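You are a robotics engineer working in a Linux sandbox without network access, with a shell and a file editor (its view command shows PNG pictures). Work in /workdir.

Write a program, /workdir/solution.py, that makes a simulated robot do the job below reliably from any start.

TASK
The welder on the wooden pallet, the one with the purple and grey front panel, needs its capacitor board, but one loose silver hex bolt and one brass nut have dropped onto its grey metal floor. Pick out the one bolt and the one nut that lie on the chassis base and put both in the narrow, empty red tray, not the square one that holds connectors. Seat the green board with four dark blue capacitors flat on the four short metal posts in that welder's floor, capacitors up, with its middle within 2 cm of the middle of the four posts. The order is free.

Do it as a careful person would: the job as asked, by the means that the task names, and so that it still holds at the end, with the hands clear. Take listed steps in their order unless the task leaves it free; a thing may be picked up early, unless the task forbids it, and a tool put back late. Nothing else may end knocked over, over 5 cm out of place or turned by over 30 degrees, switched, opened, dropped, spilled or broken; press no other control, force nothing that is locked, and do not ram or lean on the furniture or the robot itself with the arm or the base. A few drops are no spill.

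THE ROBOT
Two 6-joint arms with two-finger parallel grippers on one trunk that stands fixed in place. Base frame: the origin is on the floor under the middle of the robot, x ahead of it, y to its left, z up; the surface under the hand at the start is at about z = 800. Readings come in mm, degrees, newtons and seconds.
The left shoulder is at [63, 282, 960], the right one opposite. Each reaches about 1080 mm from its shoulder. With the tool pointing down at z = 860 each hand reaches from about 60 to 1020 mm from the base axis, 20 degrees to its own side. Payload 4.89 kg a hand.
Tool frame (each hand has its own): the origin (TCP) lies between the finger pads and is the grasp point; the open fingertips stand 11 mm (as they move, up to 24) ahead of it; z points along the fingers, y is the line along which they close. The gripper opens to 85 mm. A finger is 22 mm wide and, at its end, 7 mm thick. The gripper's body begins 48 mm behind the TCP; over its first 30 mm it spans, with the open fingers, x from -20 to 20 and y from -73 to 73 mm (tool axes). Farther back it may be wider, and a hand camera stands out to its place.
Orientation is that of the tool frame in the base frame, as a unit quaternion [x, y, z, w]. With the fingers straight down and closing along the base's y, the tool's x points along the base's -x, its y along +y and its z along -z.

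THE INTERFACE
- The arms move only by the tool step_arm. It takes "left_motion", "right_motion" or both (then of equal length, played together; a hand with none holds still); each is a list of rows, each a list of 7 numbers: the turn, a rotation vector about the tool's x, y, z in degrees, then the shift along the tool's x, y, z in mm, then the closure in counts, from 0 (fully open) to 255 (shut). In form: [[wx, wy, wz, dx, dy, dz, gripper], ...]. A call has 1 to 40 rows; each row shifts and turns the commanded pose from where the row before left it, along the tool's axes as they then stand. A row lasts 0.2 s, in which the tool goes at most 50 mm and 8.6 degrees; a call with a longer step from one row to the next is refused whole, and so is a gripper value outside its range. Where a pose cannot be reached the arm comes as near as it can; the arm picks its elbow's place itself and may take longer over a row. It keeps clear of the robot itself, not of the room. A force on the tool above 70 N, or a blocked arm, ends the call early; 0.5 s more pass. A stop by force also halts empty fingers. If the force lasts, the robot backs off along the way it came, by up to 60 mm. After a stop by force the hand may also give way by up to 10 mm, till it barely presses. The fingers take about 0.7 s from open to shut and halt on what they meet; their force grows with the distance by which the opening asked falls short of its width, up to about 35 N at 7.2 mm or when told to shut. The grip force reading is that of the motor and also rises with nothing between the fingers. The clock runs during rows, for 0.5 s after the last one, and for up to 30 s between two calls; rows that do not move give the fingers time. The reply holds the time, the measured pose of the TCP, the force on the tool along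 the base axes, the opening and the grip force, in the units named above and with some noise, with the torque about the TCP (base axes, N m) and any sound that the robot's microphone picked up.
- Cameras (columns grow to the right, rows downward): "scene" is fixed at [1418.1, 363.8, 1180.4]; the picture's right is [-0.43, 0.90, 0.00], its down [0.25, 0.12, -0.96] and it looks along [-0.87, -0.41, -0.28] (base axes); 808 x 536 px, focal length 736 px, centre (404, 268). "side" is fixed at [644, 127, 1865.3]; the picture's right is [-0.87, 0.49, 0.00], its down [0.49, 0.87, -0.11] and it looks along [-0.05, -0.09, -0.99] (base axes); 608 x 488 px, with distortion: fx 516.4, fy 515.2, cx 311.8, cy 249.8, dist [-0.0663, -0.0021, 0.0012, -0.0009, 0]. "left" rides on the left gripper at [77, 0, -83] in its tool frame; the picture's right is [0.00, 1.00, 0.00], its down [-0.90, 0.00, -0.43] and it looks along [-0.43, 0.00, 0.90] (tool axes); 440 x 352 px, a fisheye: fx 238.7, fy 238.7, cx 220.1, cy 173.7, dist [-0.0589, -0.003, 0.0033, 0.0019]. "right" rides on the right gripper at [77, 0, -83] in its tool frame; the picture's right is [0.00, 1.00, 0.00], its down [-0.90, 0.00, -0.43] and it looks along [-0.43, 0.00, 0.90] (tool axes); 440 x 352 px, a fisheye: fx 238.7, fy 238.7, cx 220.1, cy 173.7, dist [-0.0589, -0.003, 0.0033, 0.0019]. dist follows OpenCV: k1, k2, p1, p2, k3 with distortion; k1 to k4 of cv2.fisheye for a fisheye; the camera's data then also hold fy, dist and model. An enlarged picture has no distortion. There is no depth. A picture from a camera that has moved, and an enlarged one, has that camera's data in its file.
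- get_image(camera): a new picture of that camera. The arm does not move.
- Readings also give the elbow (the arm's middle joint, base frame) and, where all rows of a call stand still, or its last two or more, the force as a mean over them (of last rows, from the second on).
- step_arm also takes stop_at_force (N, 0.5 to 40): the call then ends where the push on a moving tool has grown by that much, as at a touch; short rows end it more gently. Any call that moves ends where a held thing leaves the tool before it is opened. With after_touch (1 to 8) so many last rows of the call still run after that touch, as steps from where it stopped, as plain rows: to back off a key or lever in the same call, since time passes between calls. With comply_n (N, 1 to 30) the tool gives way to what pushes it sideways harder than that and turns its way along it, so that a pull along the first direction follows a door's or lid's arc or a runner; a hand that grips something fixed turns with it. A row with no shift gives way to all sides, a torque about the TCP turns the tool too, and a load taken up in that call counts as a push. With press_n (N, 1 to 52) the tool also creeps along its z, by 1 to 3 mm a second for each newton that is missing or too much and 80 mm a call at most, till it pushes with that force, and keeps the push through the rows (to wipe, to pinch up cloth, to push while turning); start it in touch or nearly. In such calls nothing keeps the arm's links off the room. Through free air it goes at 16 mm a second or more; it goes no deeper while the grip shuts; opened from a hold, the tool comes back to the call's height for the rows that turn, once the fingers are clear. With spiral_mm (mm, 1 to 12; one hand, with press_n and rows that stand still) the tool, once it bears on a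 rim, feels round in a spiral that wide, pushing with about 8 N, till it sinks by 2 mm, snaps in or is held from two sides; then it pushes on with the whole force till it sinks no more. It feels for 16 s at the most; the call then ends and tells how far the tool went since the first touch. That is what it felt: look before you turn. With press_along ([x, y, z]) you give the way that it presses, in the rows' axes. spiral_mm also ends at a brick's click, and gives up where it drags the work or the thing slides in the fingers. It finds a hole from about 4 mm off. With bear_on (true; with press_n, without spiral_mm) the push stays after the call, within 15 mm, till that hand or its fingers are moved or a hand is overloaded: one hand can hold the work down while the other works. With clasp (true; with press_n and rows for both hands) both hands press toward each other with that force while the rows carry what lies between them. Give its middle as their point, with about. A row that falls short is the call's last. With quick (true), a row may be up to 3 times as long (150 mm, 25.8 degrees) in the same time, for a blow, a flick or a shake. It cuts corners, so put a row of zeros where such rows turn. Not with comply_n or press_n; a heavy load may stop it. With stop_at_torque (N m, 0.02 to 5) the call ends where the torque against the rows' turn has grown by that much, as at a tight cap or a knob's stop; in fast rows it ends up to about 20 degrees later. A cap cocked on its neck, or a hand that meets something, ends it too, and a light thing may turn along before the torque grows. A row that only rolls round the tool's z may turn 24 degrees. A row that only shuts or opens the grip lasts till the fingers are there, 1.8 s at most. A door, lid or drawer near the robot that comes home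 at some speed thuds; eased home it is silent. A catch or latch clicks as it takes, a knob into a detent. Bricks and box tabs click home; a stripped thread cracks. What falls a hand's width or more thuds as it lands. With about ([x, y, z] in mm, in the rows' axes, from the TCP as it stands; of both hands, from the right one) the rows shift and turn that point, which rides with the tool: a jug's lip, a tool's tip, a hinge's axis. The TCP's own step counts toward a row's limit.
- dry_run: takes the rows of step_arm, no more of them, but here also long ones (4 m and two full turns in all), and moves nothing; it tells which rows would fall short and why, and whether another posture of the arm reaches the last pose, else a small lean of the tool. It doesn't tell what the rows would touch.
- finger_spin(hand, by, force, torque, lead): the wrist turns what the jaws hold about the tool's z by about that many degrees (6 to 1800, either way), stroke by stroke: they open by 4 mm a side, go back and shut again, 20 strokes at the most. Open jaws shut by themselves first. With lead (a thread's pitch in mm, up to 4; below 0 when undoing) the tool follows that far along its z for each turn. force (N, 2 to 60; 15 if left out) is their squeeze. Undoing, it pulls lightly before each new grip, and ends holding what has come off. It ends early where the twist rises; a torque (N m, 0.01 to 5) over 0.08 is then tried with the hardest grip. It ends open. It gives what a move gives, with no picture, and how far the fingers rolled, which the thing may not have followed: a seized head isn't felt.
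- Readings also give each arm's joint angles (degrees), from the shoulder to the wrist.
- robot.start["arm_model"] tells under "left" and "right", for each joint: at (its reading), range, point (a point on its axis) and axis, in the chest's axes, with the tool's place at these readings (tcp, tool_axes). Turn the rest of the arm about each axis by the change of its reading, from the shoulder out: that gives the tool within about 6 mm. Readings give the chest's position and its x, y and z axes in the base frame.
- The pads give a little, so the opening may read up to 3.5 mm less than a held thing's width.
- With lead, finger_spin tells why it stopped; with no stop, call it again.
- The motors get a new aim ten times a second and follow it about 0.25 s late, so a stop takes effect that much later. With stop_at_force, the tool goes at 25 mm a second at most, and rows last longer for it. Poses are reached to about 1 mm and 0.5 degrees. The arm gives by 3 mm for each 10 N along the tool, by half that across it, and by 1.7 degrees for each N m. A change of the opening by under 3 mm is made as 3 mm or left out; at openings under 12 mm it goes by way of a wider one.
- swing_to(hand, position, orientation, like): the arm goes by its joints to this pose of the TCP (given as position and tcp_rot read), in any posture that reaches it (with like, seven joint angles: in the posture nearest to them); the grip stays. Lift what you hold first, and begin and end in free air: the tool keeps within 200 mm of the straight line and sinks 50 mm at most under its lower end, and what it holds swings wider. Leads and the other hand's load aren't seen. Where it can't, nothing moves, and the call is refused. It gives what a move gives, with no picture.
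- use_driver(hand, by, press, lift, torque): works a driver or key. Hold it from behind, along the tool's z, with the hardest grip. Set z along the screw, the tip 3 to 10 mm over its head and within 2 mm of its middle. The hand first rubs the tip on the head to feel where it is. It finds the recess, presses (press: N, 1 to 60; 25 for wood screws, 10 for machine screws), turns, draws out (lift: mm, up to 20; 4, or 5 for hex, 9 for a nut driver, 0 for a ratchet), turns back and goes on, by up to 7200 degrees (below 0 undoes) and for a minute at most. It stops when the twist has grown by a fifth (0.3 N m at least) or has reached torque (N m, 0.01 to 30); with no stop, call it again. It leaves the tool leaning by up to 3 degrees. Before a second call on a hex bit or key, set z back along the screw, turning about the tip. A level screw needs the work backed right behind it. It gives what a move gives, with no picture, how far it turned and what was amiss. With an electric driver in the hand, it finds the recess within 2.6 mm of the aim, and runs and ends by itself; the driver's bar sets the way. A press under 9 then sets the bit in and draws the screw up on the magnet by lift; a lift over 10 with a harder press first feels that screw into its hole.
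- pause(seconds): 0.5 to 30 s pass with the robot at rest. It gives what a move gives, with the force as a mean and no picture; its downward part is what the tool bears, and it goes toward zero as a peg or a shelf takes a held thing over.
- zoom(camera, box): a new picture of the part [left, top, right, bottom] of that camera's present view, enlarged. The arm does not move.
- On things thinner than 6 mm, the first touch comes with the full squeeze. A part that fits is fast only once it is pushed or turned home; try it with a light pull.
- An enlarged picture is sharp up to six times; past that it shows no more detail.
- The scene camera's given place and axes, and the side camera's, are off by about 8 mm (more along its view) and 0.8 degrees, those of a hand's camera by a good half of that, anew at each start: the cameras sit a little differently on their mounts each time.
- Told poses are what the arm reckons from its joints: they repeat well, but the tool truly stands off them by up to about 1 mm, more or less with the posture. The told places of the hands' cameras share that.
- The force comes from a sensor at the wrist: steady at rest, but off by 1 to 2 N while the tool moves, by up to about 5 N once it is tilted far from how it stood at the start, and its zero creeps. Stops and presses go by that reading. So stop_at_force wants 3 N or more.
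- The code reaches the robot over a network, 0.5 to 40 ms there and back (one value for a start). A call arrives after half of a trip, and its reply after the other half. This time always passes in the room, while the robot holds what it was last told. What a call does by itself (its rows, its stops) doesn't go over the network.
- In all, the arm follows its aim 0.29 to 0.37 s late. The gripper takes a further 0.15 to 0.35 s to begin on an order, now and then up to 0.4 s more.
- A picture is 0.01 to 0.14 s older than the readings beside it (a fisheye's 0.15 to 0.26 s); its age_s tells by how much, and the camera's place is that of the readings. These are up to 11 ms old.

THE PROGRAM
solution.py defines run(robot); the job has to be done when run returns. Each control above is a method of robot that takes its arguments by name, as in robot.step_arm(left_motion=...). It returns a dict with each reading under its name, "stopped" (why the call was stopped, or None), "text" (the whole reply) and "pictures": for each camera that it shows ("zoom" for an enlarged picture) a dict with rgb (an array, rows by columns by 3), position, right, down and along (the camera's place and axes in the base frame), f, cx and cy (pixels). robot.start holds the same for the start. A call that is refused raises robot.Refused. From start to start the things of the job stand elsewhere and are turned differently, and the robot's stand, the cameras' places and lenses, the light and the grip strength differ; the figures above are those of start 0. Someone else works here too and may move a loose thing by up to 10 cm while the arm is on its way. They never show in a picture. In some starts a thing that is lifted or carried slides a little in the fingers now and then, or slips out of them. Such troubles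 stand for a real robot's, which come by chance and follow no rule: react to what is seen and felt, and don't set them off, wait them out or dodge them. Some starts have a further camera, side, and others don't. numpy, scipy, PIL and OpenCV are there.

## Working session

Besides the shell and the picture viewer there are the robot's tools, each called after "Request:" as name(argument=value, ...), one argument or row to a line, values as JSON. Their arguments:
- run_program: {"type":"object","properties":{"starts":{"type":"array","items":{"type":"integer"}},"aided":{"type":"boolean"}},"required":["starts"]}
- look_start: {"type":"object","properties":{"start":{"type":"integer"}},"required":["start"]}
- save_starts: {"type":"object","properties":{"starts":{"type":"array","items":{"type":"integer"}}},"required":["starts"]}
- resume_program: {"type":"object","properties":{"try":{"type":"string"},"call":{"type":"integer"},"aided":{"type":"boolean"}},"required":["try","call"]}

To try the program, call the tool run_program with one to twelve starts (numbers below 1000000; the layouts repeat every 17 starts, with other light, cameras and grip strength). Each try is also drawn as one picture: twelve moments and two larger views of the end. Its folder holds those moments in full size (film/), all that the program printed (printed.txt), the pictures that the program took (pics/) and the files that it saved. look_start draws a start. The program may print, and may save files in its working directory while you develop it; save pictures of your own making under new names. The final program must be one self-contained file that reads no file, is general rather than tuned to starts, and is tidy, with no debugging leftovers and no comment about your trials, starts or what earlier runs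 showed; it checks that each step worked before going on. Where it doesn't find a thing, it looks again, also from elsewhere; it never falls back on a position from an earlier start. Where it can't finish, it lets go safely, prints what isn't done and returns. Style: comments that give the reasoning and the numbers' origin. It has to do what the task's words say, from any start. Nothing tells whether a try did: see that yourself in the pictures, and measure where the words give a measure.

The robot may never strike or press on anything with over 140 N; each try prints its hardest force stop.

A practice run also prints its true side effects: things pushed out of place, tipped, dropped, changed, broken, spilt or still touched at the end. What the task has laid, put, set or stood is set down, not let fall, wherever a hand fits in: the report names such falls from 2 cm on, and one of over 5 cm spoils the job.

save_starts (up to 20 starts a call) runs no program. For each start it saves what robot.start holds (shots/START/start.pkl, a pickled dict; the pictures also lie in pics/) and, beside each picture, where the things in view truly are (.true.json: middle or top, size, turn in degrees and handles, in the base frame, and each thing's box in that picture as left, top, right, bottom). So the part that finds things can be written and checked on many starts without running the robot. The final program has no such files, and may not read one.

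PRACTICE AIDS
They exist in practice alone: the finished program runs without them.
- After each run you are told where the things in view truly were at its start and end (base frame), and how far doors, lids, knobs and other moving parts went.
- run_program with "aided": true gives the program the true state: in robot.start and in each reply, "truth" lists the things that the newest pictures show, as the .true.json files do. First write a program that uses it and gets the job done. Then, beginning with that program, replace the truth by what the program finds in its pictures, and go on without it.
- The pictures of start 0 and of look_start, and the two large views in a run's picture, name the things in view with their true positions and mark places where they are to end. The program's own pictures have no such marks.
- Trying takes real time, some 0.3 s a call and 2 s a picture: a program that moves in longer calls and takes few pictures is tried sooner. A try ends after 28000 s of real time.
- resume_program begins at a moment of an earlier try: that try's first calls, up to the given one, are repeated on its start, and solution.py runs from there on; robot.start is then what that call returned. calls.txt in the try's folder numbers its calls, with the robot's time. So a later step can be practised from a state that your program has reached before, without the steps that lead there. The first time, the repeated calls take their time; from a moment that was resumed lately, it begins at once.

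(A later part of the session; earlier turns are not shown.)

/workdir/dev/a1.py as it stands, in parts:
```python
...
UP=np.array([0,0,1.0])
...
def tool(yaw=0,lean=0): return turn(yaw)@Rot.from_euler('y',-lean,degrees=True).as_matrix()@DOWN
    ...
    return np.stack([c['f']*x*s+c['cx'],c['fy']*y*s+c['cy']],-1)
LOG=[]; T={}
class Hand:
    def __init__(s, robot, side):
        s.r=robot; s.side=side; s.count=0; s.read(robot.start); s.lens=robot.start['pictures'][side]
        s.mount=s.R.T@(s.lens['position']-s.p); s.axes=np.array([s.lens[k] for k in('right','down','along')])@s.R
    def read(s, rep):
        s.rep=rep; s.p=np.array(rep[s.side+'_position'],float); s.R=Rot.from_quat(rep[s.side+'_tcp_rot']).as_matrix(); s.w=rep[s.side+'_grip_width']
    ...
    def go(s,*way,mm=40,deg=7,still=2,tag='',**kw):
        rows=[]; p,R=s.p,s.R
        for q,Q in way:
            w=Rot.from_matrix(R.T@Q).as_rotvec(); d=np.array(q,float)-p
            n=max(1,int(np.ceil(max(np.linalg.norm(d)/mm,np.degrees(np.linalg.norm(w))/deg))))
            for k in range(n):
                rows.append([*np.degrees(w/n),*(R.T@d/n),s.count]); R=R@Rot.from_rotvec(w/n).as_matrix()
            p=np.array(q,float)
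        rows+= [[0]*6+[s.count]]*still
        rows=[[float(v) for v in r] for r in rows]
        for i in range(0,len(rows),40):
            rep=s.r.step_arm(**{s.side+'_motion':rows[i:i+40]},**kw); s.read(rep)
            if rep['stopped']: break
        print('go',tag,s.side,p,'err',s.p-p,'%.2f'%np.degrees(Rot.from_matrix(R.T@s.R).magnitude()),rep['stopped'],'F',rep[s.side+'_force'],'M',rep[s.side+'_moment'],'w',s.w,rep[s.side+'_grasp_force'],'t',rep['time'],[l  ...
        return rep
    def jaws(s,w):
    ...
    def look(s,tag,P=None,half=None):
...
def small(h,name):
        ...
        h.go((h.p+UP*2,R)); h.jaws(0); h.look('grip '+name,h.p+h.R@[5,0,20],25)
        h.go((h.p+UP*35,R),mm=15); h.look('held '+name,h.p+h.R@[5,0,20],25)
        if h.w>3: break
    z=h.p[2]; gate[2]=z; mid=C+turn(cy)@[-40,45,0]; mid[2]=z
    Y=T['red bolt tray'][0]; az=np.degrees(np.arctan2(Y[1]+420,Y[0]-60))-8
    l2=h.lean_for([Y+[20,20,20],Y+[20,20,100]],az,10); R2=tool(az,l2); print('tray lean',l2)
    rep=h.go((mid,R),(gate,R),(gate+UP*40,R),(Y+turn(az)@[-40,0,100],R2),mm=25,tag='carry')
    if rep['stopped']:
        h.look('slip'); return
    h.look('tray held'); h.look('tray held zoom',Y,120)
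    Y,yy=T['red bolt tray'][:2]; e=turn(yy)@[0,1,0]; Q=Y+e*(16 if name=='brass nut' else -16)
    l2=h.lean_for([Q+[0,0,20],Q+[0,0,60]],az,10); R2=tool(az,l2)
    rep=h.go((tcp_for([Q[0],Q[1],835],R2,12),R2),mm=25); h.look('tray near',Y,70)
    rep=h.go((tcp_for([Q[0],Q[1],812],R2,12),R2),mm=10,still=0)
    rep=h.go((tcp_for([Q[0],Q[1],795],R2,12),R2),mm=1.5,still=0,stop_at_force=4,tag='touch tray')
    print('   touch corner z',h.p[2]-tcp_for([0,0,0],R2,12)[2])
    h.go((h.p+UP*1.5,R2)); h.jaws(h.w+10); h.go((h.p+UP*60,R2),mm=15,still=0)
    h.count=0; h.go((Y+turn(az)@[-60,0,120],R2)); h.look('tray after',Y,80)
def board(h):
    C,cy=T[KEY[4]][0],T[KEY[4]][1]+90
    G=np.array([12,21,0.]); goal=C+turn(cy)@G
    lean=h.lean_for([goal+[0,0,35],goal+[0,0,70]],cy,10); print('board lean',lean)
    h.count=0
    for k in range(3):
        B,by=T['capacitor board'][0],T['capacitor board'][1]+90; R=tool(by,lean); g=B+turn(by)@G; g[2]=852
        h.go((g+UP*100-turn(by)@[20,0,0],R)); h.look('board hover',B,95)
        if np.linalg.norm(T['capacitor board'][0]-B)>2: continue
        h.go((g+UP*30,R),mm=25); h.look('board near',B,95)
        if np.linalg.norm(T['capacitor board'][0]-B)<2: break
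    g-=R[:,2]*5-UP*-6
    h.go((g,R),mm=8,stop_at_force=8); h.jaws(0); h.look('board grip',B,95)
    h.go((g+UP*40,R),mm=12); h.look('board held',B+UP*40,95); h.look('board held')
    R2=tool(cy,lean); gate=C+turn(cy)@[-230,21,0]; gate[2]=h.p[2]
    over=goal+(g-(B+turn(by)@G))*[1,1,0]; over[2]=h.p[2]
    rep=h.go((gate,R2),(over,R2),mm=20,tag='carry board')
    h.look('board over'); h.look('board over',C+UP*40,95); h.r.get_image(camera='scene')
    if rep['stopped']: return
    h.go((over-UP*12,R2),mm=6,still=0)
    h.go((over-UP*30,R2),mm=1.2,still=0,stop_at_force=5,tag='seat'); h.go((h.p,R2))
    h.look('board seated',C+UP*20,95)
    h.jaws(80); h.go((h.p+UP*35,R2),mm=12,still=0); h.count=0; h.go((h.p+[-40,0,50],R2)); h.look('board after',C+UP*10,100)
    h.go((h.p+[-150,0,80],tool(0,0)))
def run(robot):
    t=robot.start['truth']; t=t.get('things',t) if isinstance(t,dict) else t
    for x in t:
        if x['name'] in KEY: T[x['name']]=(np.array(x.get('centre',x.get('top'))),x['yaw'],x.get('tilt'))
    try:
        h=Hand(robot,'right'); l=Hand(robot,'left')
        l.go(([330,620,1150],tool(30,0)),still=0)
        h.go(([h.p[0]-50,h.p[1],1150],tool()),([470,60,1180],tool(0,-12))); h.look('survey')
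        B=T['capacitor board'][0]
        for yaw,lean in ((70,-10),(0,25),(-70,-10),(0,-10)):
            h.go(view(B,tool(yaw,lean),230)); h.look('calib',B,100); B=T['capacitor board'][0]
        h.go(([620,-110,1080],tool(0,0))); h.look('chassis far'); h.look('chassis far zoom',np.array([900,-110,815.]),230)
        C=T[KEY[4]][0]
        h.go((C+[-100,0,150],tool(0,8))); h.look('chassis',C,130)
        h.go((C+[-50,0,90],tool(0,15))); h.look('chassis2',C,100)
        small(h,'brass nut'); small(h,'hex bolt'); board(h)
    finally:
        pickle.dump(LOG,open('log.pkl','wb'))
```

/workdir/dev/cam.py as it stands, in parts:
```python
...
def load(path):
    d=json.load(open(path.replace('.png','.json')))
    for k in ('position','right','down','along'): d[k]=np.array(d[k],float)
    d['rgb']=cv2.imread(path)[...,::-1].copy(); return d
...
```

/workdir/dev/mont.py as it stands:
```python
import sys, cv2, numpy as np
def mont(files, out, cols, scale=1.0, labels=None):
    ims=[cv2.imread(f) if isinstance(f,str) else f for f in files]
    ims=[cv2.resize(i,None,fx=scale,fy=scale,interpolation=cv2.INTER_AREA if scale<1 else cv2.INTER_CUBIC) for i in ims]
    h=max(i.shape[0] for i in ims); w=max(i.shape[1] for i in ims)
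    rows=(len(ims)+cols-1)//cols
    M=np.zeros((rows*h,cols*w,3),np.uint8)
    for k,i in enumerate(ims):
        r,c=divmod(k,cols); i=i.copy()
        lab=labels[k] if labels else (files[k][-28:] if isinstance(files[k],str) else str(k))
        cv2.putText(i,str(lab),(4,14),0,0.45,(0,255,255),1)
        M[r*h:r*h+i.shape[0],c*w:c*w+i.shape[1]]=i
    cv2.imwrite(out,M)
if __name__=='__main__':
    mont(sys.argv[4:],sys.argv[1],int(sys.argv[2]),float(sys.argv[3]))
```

```bash
cd /workdir; cut -c1-210 runs/004_start4/printed.txt | sed 's/the force on the tool changed.*//' | head -72; ls runs/004_start4; cat > dev/showlog.py <<'E'
import sys,pickle,cv2
sys.path.insert(0,'/workdir/dev')
from mont import mont
L=pickle.load(open(sys.argv[1],'rb')); sel=L[int(sys.argv[2]):int(sys.argv[3])] if len(sys.argv)>2 else L
mont([l['pic']['rgb'][...,::-1].copy() for l in sel],'/workdir/dev/m1.png',int(sys.argv[4]) if len(sys.argv)>4 else 5,float(sys.argv[5]) if len(sys.argv)>5 else 0.8,[l['tag'] for l in sel]); print(len(L))
E
python3 dev/showlog.py runs/004_start4/log.pkl 0 40 6 0.72
```

```text
go  left [ 330.  620. 1150.] err [-0.4 -0.3 -0.4] 0.36 None F [-0.6, -0.4, 0.2] M [0.07, -0.08, 0.0] w 85.2 0.1 t 3.0 []
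go  right [ 470.   60. 1180.] err [-0.1  0.   0.1] 0.18 None F [-0.6, -0.4, -0.8] M [0.07, -0.08, -0.01] w 85.2 0.1 t 6.1 []
go  right [606.  -83.9 951.6] err [-0.6  0.  -0.2] 0.29 None F [-0.1, 1.4, 0.3] M [-0.18, -0.01, 0.03] w 85.2 0.0 t 9.4 []
go  right [533.5 -84.  928.8] err [-0.2  0.2  0.2] 0.26 None F [0.9, 1.7, -0.5] M [-0.2, 0.1, -0.08] w 85.2 0.1 t 13.0 []
go  right [606.  -84.1 951.6] err [ 0.1 -0.1 -0.1] 0.14 None F [-1.1, 0.0, -0.4] M [0.0, -0.14, -0.03] w 85.2 0.1 t 16.6 []
go  right [606.1 -84.  951.6] err [ 0.1 -0.2 -0.6] 0.29 None F [0.0, -0.5, -1.2] M [0.08, 0.03, -0.01] w 85.2 0.0 t 19.9 []
go  right [ 620. -110. 1080.] err [0.1 0.4 0.6] 0.11 None F [-0.2, 0.8, -0.8] M [-0.1, -0.02, -0.01] w 85.2 0.1 t 21.9 []
go  right [ 861. -116.  970.] err [ 0.2  0.8 -0.6] 0.12 None F [-0.1, 0.5, -0.8] M [-0.08, -0.02, 0.0] w 85.2 0.1 t 24.4 []
go  right [ 911. -116.  910.] err [-0.1 -0.5 -0.5] 0.13 None F [0.0, 0.7, -0.5] M [-0.1, 0.0, -0.01] w 85.2 0.0 t 26.0 []
lean 12
go  right [ 931.9 -152.   885.1] err [0.4 0.6 0.1] 0.26 None F [0.1, 1.3, 0.5] M [-0.19, 0.05, -0.02] w 34.0 0.1 t 27.6 []
go  right [ 958.9 -152.   850.1] err [-0.4 -0.2 -0.4] 0.46 None F [-0.2, 0.6, -0.4] M [-0.08, -0.03, 0.0] w 34.0 0.0 t 29.3 []
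go touch right [ 958.9 -152.   830.1] err [-0.5  0.   4.9] 0.24 stopped in row 14 (right hand): 
   touch corner z 809.8648284222959
go rest right [ 958.4 -152.   835. ] err [0. 0. 0.] 0.13 None F [-0.1, 0.9, 0.4] M [-0.14, 0.01, -0.01] w 34.0 0.0 t 34.1 []
go  right [ 958.4 -152.   837. ] err [ 0.1 -0.1  0. ] 0.35 None F [-0.4, 1.2, -0.3] M [-0.16, -0.05, -0.03] w 34.0 0.0 t 35.4 []
jaws 0 -> 12.8 43.1 [-0.1, 1.2, -0.1] [ 958.5 -152.1  836.9] 36.9
go  right [ 958.5 -152.1  871.9] err [-0.1  0.  -0.1] 0.13 None F [0.3, 1.1, -0.6] M [-0.15, 0.03, -0.03] w 12.8 42.5 t 38.7 []
   TRUTH brass nut [ 956. -152.  813.] -> [ 956. -152.  848.] -90.0 0
tray lean 13
go carry right [526.9 317.7 911. ] err [-0.4  0.5 -0.6] 0.28 None F [-0.1, -0.1, -0.5] M [0.03, -0.02, 0.0] w 12.8 43.0 t 46.0 []
   TRUTH brass nut [ 956. -152.  848.] -> [525. 317. 886.] -41.0 1
go  right [550.8 367.6 861. ] err [ 0.6 -0.5  0.4] 0.46 None F [-0.5, 0.2, 0.1] M [-0.04, -0.07, 0.0] w 12.8 43.1 t 47.8 []
   TRUTH brass nut [525. 317. 886.] -> [549. 365. 837.] -41.0 2
go  right [550.8 367.6 838. ] err [-0.4  0.5 -0.1] 0.39 None F [-0.2, 1.1, 1.0] M [-0.18, -0.01, -0.01] w 12.8 42.8 t 49.2 []
go touch tray right [550.8 367.6 821. ] err [-0.3  0.4 10.1] 0.35 stopped in row 9 (right hand): 
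   touch corner z 805.0634502807503
go  right [550.5 368.  832.6] err [ 0.4  0.  -0.6] 0.19 None F [-0.2, 0.4, 0.0] M [-0.07, -0.02, 0.0] w 12.8 42.6 t 52.8 []
jaws 22.8 -> 22.8 0.1 [-0.3, 0.6, 0.0] [550.9 368.  832. ] 53.9
go  right [550.9 368.  892. ] err [-0.1 -0.1  0.4] 0.19 None F [-0.7, 0.6, -0.7] M [-0.08, -0.1, -0.04] w 22.8 0.0 t 55.4 []
go  right [513.9 302.5 931. ] err [-0.7  0.2  0. ] 0.18 None F [0.2, 0.8, -0.7] M [-0.1, 0.04, -0.01] w 84.8 0.1 t 57.1 []
   TRUTH brass nut [549. 365. 837.] -> [548. 365. 807.] -41.0 0
lean 14
go  right [768.3 -84.4 930. ] err [-0.1  0.2  0.8] 0.16 None F [-0.4, 1.3, -0.7] M [-0.19, -0.07, -0.03] w 33.5 0.1 t 60.3 []
go  right [922.  -97.  885.3] err [ 0.6 -0.3 -0.3] 0.16 None F [0.2, 1.6, -0.1] M [-0.24, 0.04, -0.05] w 33.5 0.0 t 62.4 []
go  right [951.  -97.  850.3] err [-0.1  0.1  0.1] 0.16 None F [0.1, 1.3, 0.0] M [-0.19, 0.02, -0.03] w 33.5 0.0 t 64.2 []
go touch right [951.  -97.  830.3] err [0.3 0.3 5. ] 0.46 stopped in row 14 (right hand): 
   touch corner z 809.9741248394379
go rest right [951.3 -96.7 835.3] err [-0.1  0.1  0. ] 0.16 None F [-0.2, 1.0, 0.4] M [-0.13, 0.01, 0.0] w 33.5 0.1 t 69.1 []
go  right [951.2 -96.6 837.3] err [ 0.4 -0.1 -0.1] 0.16 None F [0.0, 0.6, 0.0] M [-0.07, 0.01, -0.01] w 33.5 0.1 t 70.4 []
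jaws 0 -> 12.8 43.4 [0.5, 1.5, -0.6] [951.6 -96.8 837.3] 71.9
go  right [951.6 -96.8 872.3] err [-0.3  0.2 -0.4] 0.16 None F [0.2, 0.8, -1.2] M [-0.11, -0.01, -0.03] w 12.8 42.9 t 73.7 []
   TRUTH hex bolt [947. -97. 814.] -> [947. -97. 849.] -90.0 101
tray lean 13
go carry right [526.9 317.7 911. ] err [-1.4 -1.2 -1.4] 0.34 None F [-0.3, 0.5, -0.3] M [-0.07, -0.04, -0.02] w 12.8 42.7 t 80.6 []
   TRUTH hex bolt [947. -97. 849.] -> [522. 313. 887.] -40.0 100
go  right [563.8 338.4 861. ] err [-0.4 -0.5 -0.5] 0.22 None F [-0.2, 0.5, 0.6] M [-0.1, -0.02, -0.01] w 12.8 42.9 t 82.4 []
   TRUTH hex bolt [522. 313. 887.] -> [559. 333. 838.] -41.0 97
go  right [563.8 338.4 838. ] err [ 0.5  0.7 -0.1] 0.43 None F [-0.4, 0.2, -0.2] M [-0.02, -0.05, 0.0] w 12.8 43.0 t 83.8 []
go touch tray right [563.8 338.4 821. ] err [ 0.8  0.7 10.5] 0.43 stopped in row 8 (right hand): 
   touch corner z 805.4634502807503
go  right [564.6 339.1 833. ] err [-0.4  0.  -0.2] 0.65 None F [-0.7, 1.0, 0.0] M [-0.16, -0.09, -0.03] w 12.8 43.1 t 87.2 []
jaws 22.8 -> 22.4 0.1 [-1.2, 0.2, 0.4] [564.2 339.  832.6] 88.5
go  right [564.2 339.  892.6] err [ 0.  -0.6  0.1] 0.36 None F [-0.1, 0.8, -0.8] M [-0.11, -0.03, -0.03] w 22.4 0.1 t 90.1 []
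go  right [513.9 302.5 931. ] err [-0.5  0.2  0.9] 0.13 None F [-0.4, 0.7, -0.3] M [-0.09, -0.05, -0.03] w 85.2 0.1 t 91.6 []
   TRUTH hex bolt [559. 333. 838.] -> [560. 334. 809.] -41.0 102
board lean 19
go  right [598. -63. 952.] err [ 1.2 -0.3  0.7] 0.16 None F [0.7, 1.6, -0.4] M [-0.22, 0.1, -0.07] w 85.2 0.1 t 94.8 []
go  right [618. -63. 882.] err [0.1 0.4 0.7] 0.26 None F [0.5, 1.2, 0.4] M [-0.17, 0.08, -0.04] w 85.2 0.0 t 96.5 []
   TRUTH capacitor board [606. -84. 825.] -> [553. -36. 825.] -87.0 0
go  right [543.9 -15.4 952. ] err [-0.1 -0.2 -0.4] 0.22 None F [0.4, 0.6, -0.4] M [-0.08, 0.04, -0.03] w 85.2 0.1 t 98.3 []
go  right [563.9 -14.4 882. ] err [ 0.3 -0.4 -0.4] 0.22 None F [0.2, 1.2, -0.2] M [-0.17, 0.02, -0.04] w 85.2 0.1 t 100.0 []
go  right [562.3 -14.5 850.7] err [-0.5 -0.1  0.6] 0.62 None F [0.6, 1.7, 0.3] M [-0.23, 0.1, -0.06] w 85.2 0.0 t 102.4 []
jaws 0 -> 63.6 42.0 [-0.1, 0.5, 0.4] [561.6 -14.6 851.5] 104.6
go  right [562.3 -14.5 890.7] err [ 0.6  0.1 -0.3] 0.39 None F [0.5, 1.1, -3.7] M [-0.14, 0.02, -0.05] w 63.6 42.0 t 106.6 []
   TRUTH capacitor board [553. -36. 826.] -> [554. -36. 864.] -87.0 1
go carry board right [969.9 -94.3 890.4] err [ 0.1 -0.7  1.1] 0.27 None F [0.3, 1.4, -3.0] M [-0.18, 0.03, -0.05] w 63.6 41.7 t 112.4 []
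   TRUTH capacitor board [554. -36. 864.] -> [ 962. -117.  866.] -86.0 0
go  right [969.9 -94.3 878.4] err [ 0.1 -0.   0.1] 0.36 None F [0.5, 1.4, -2.4] M [-0.17, 0.09, -0.04] w 63.6 41.8 t 113.8 []
go seat right [969.9 -94.3 860.4] err [ 0.1  0.3 11.4] 0.32 stopped in row 10 (right hand): 
go  right [970.  -94.  871.8] err [ 0.1 -0.2  0.5] 0.06 None F [0.0, 0.5, -1.7] M [-0.2, 0.0, -0.06] w 63.6 42.3 t 117.7 []
   TRUTH capacitor board [ 962. -117.  866.] -> [ 962. -116.  846.] -86.0 1
calls.txt
film
film.png
log.pkl
pics
printed.txt
solution.py
36
```

View /workdir/dev/m1.png

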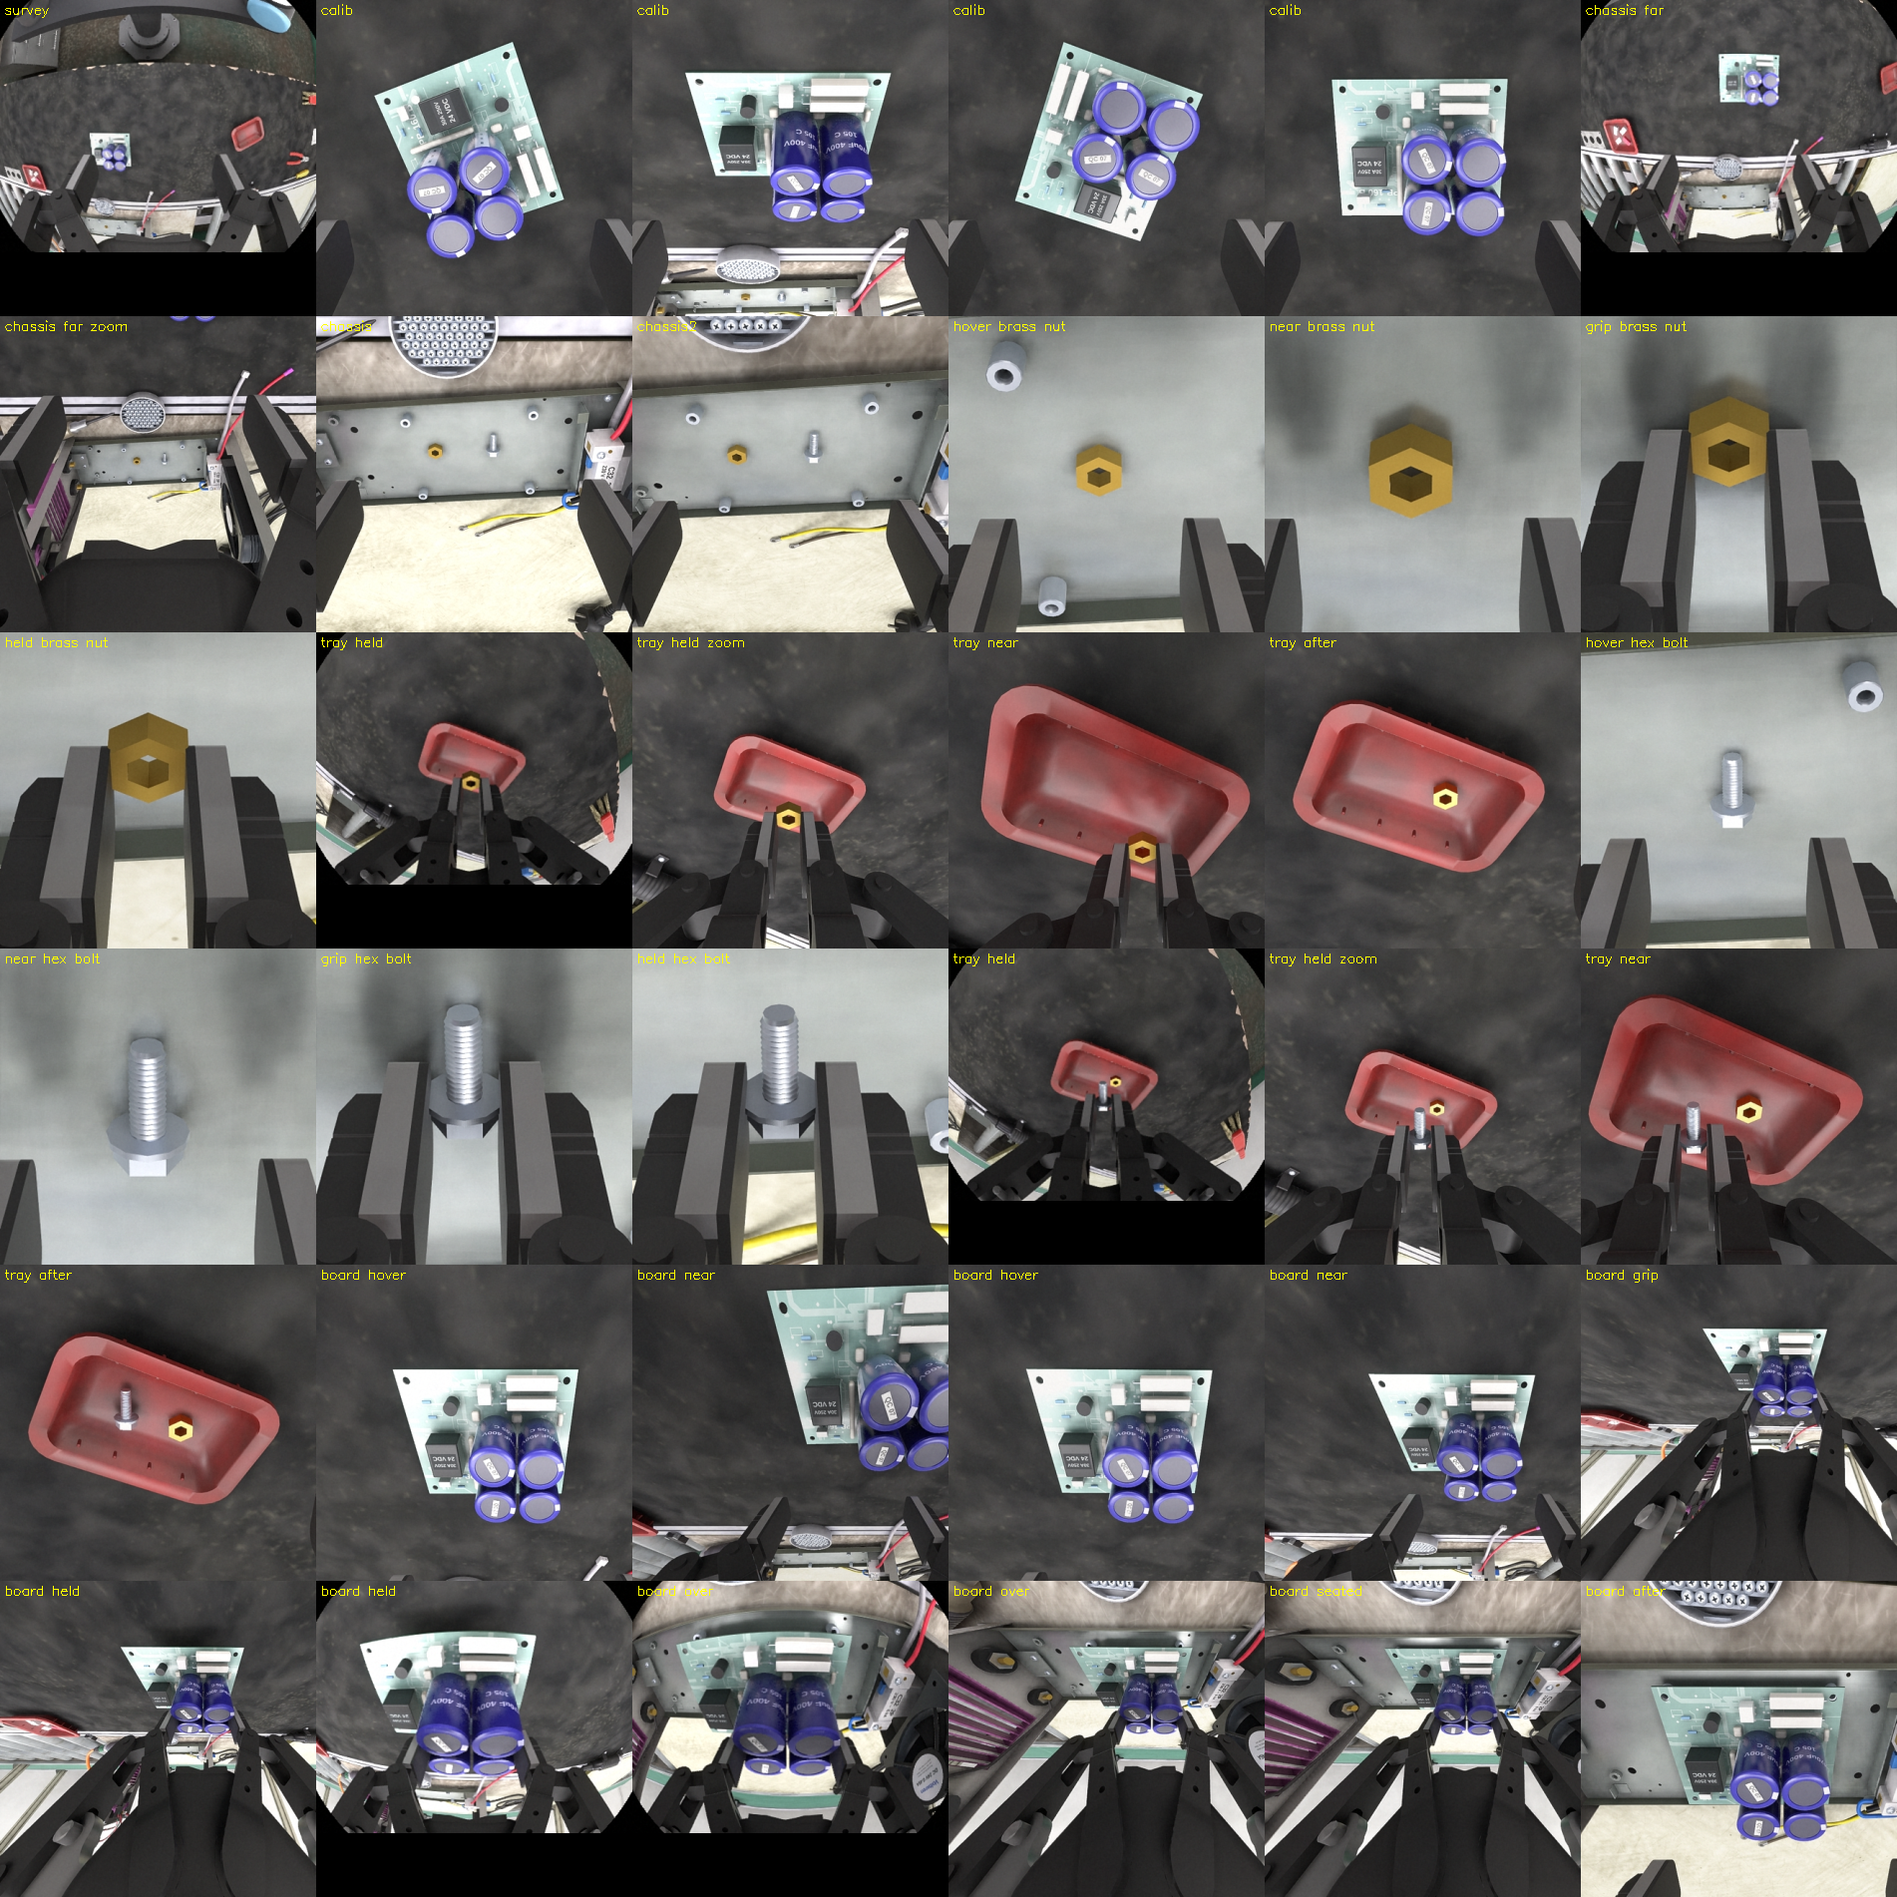

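```bash
cd /workdir; python3 - <<'E'
s=open('dev/a1.py').read()
s=s.replace("LOG=[]; T={}","LOG=[]; T={}\n_out=open('trace.txt','w')\n_print=print\ndef print(*a): _print(*a,file=_out,flush=True)")
s=s.replace("([470,60,1180],tool(0,-12))); h.look('survey')","([500,80,1170],tool(0,0))); h.look('survey')")
s=s.replace("h.go(([620,-110,1080],tool(0,0))); h.look('chassis far'); h.look('chassis far zoom',np.array([900,-110,815.]),230)","h.go(([640,-110,1080],tool(0,18))); h.look('chassis far'); h.look('chassis far zoom',np.array([900,-110,815.]),230)")
s=s.replace("((70,-10),(0,25),(-70,-10),(0,-10))","((-70,-10),(0,15),(70,-10))")
s=s.replace("h.look('board grip',B,95)","h.look('board grip')").replace("h.look('board held',B+UP*40,95); ","h.look('board held zoom',B+[-25,0,25],62); ").replace("h.look('board over',C+UP*40,95); h.r.get_image(camera='scene')","h.look('board over zoom',C+[-25,0,25],62)").replace("h.look('board seated',C+UP*20,95)","h.look('board seated',C+[-25,0,5],62)")
s=s.replace("h.look('tray held'); ","")
s=s.replace("""        h.look('slip'); return
""","""        h.look('slip'); h.count=0; h.go((h.p+[-30,0,90],tool(0,0))); h.look('slip2'); h.look('slip3',T[name][0],80); return
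""")
s=s.replace("    if rep['stopped']: return\n","    if rep['stopped']:\n        h.count=0; h.go((h.p+[0,0,90],R)); h.look('slip2'); h.look('slip3',T['capacitor board'][0],100); return\n")
open('dev/a2.py','w').write(s)
E
cp dev/a2.py solution.py
```

```text
(no output)
```

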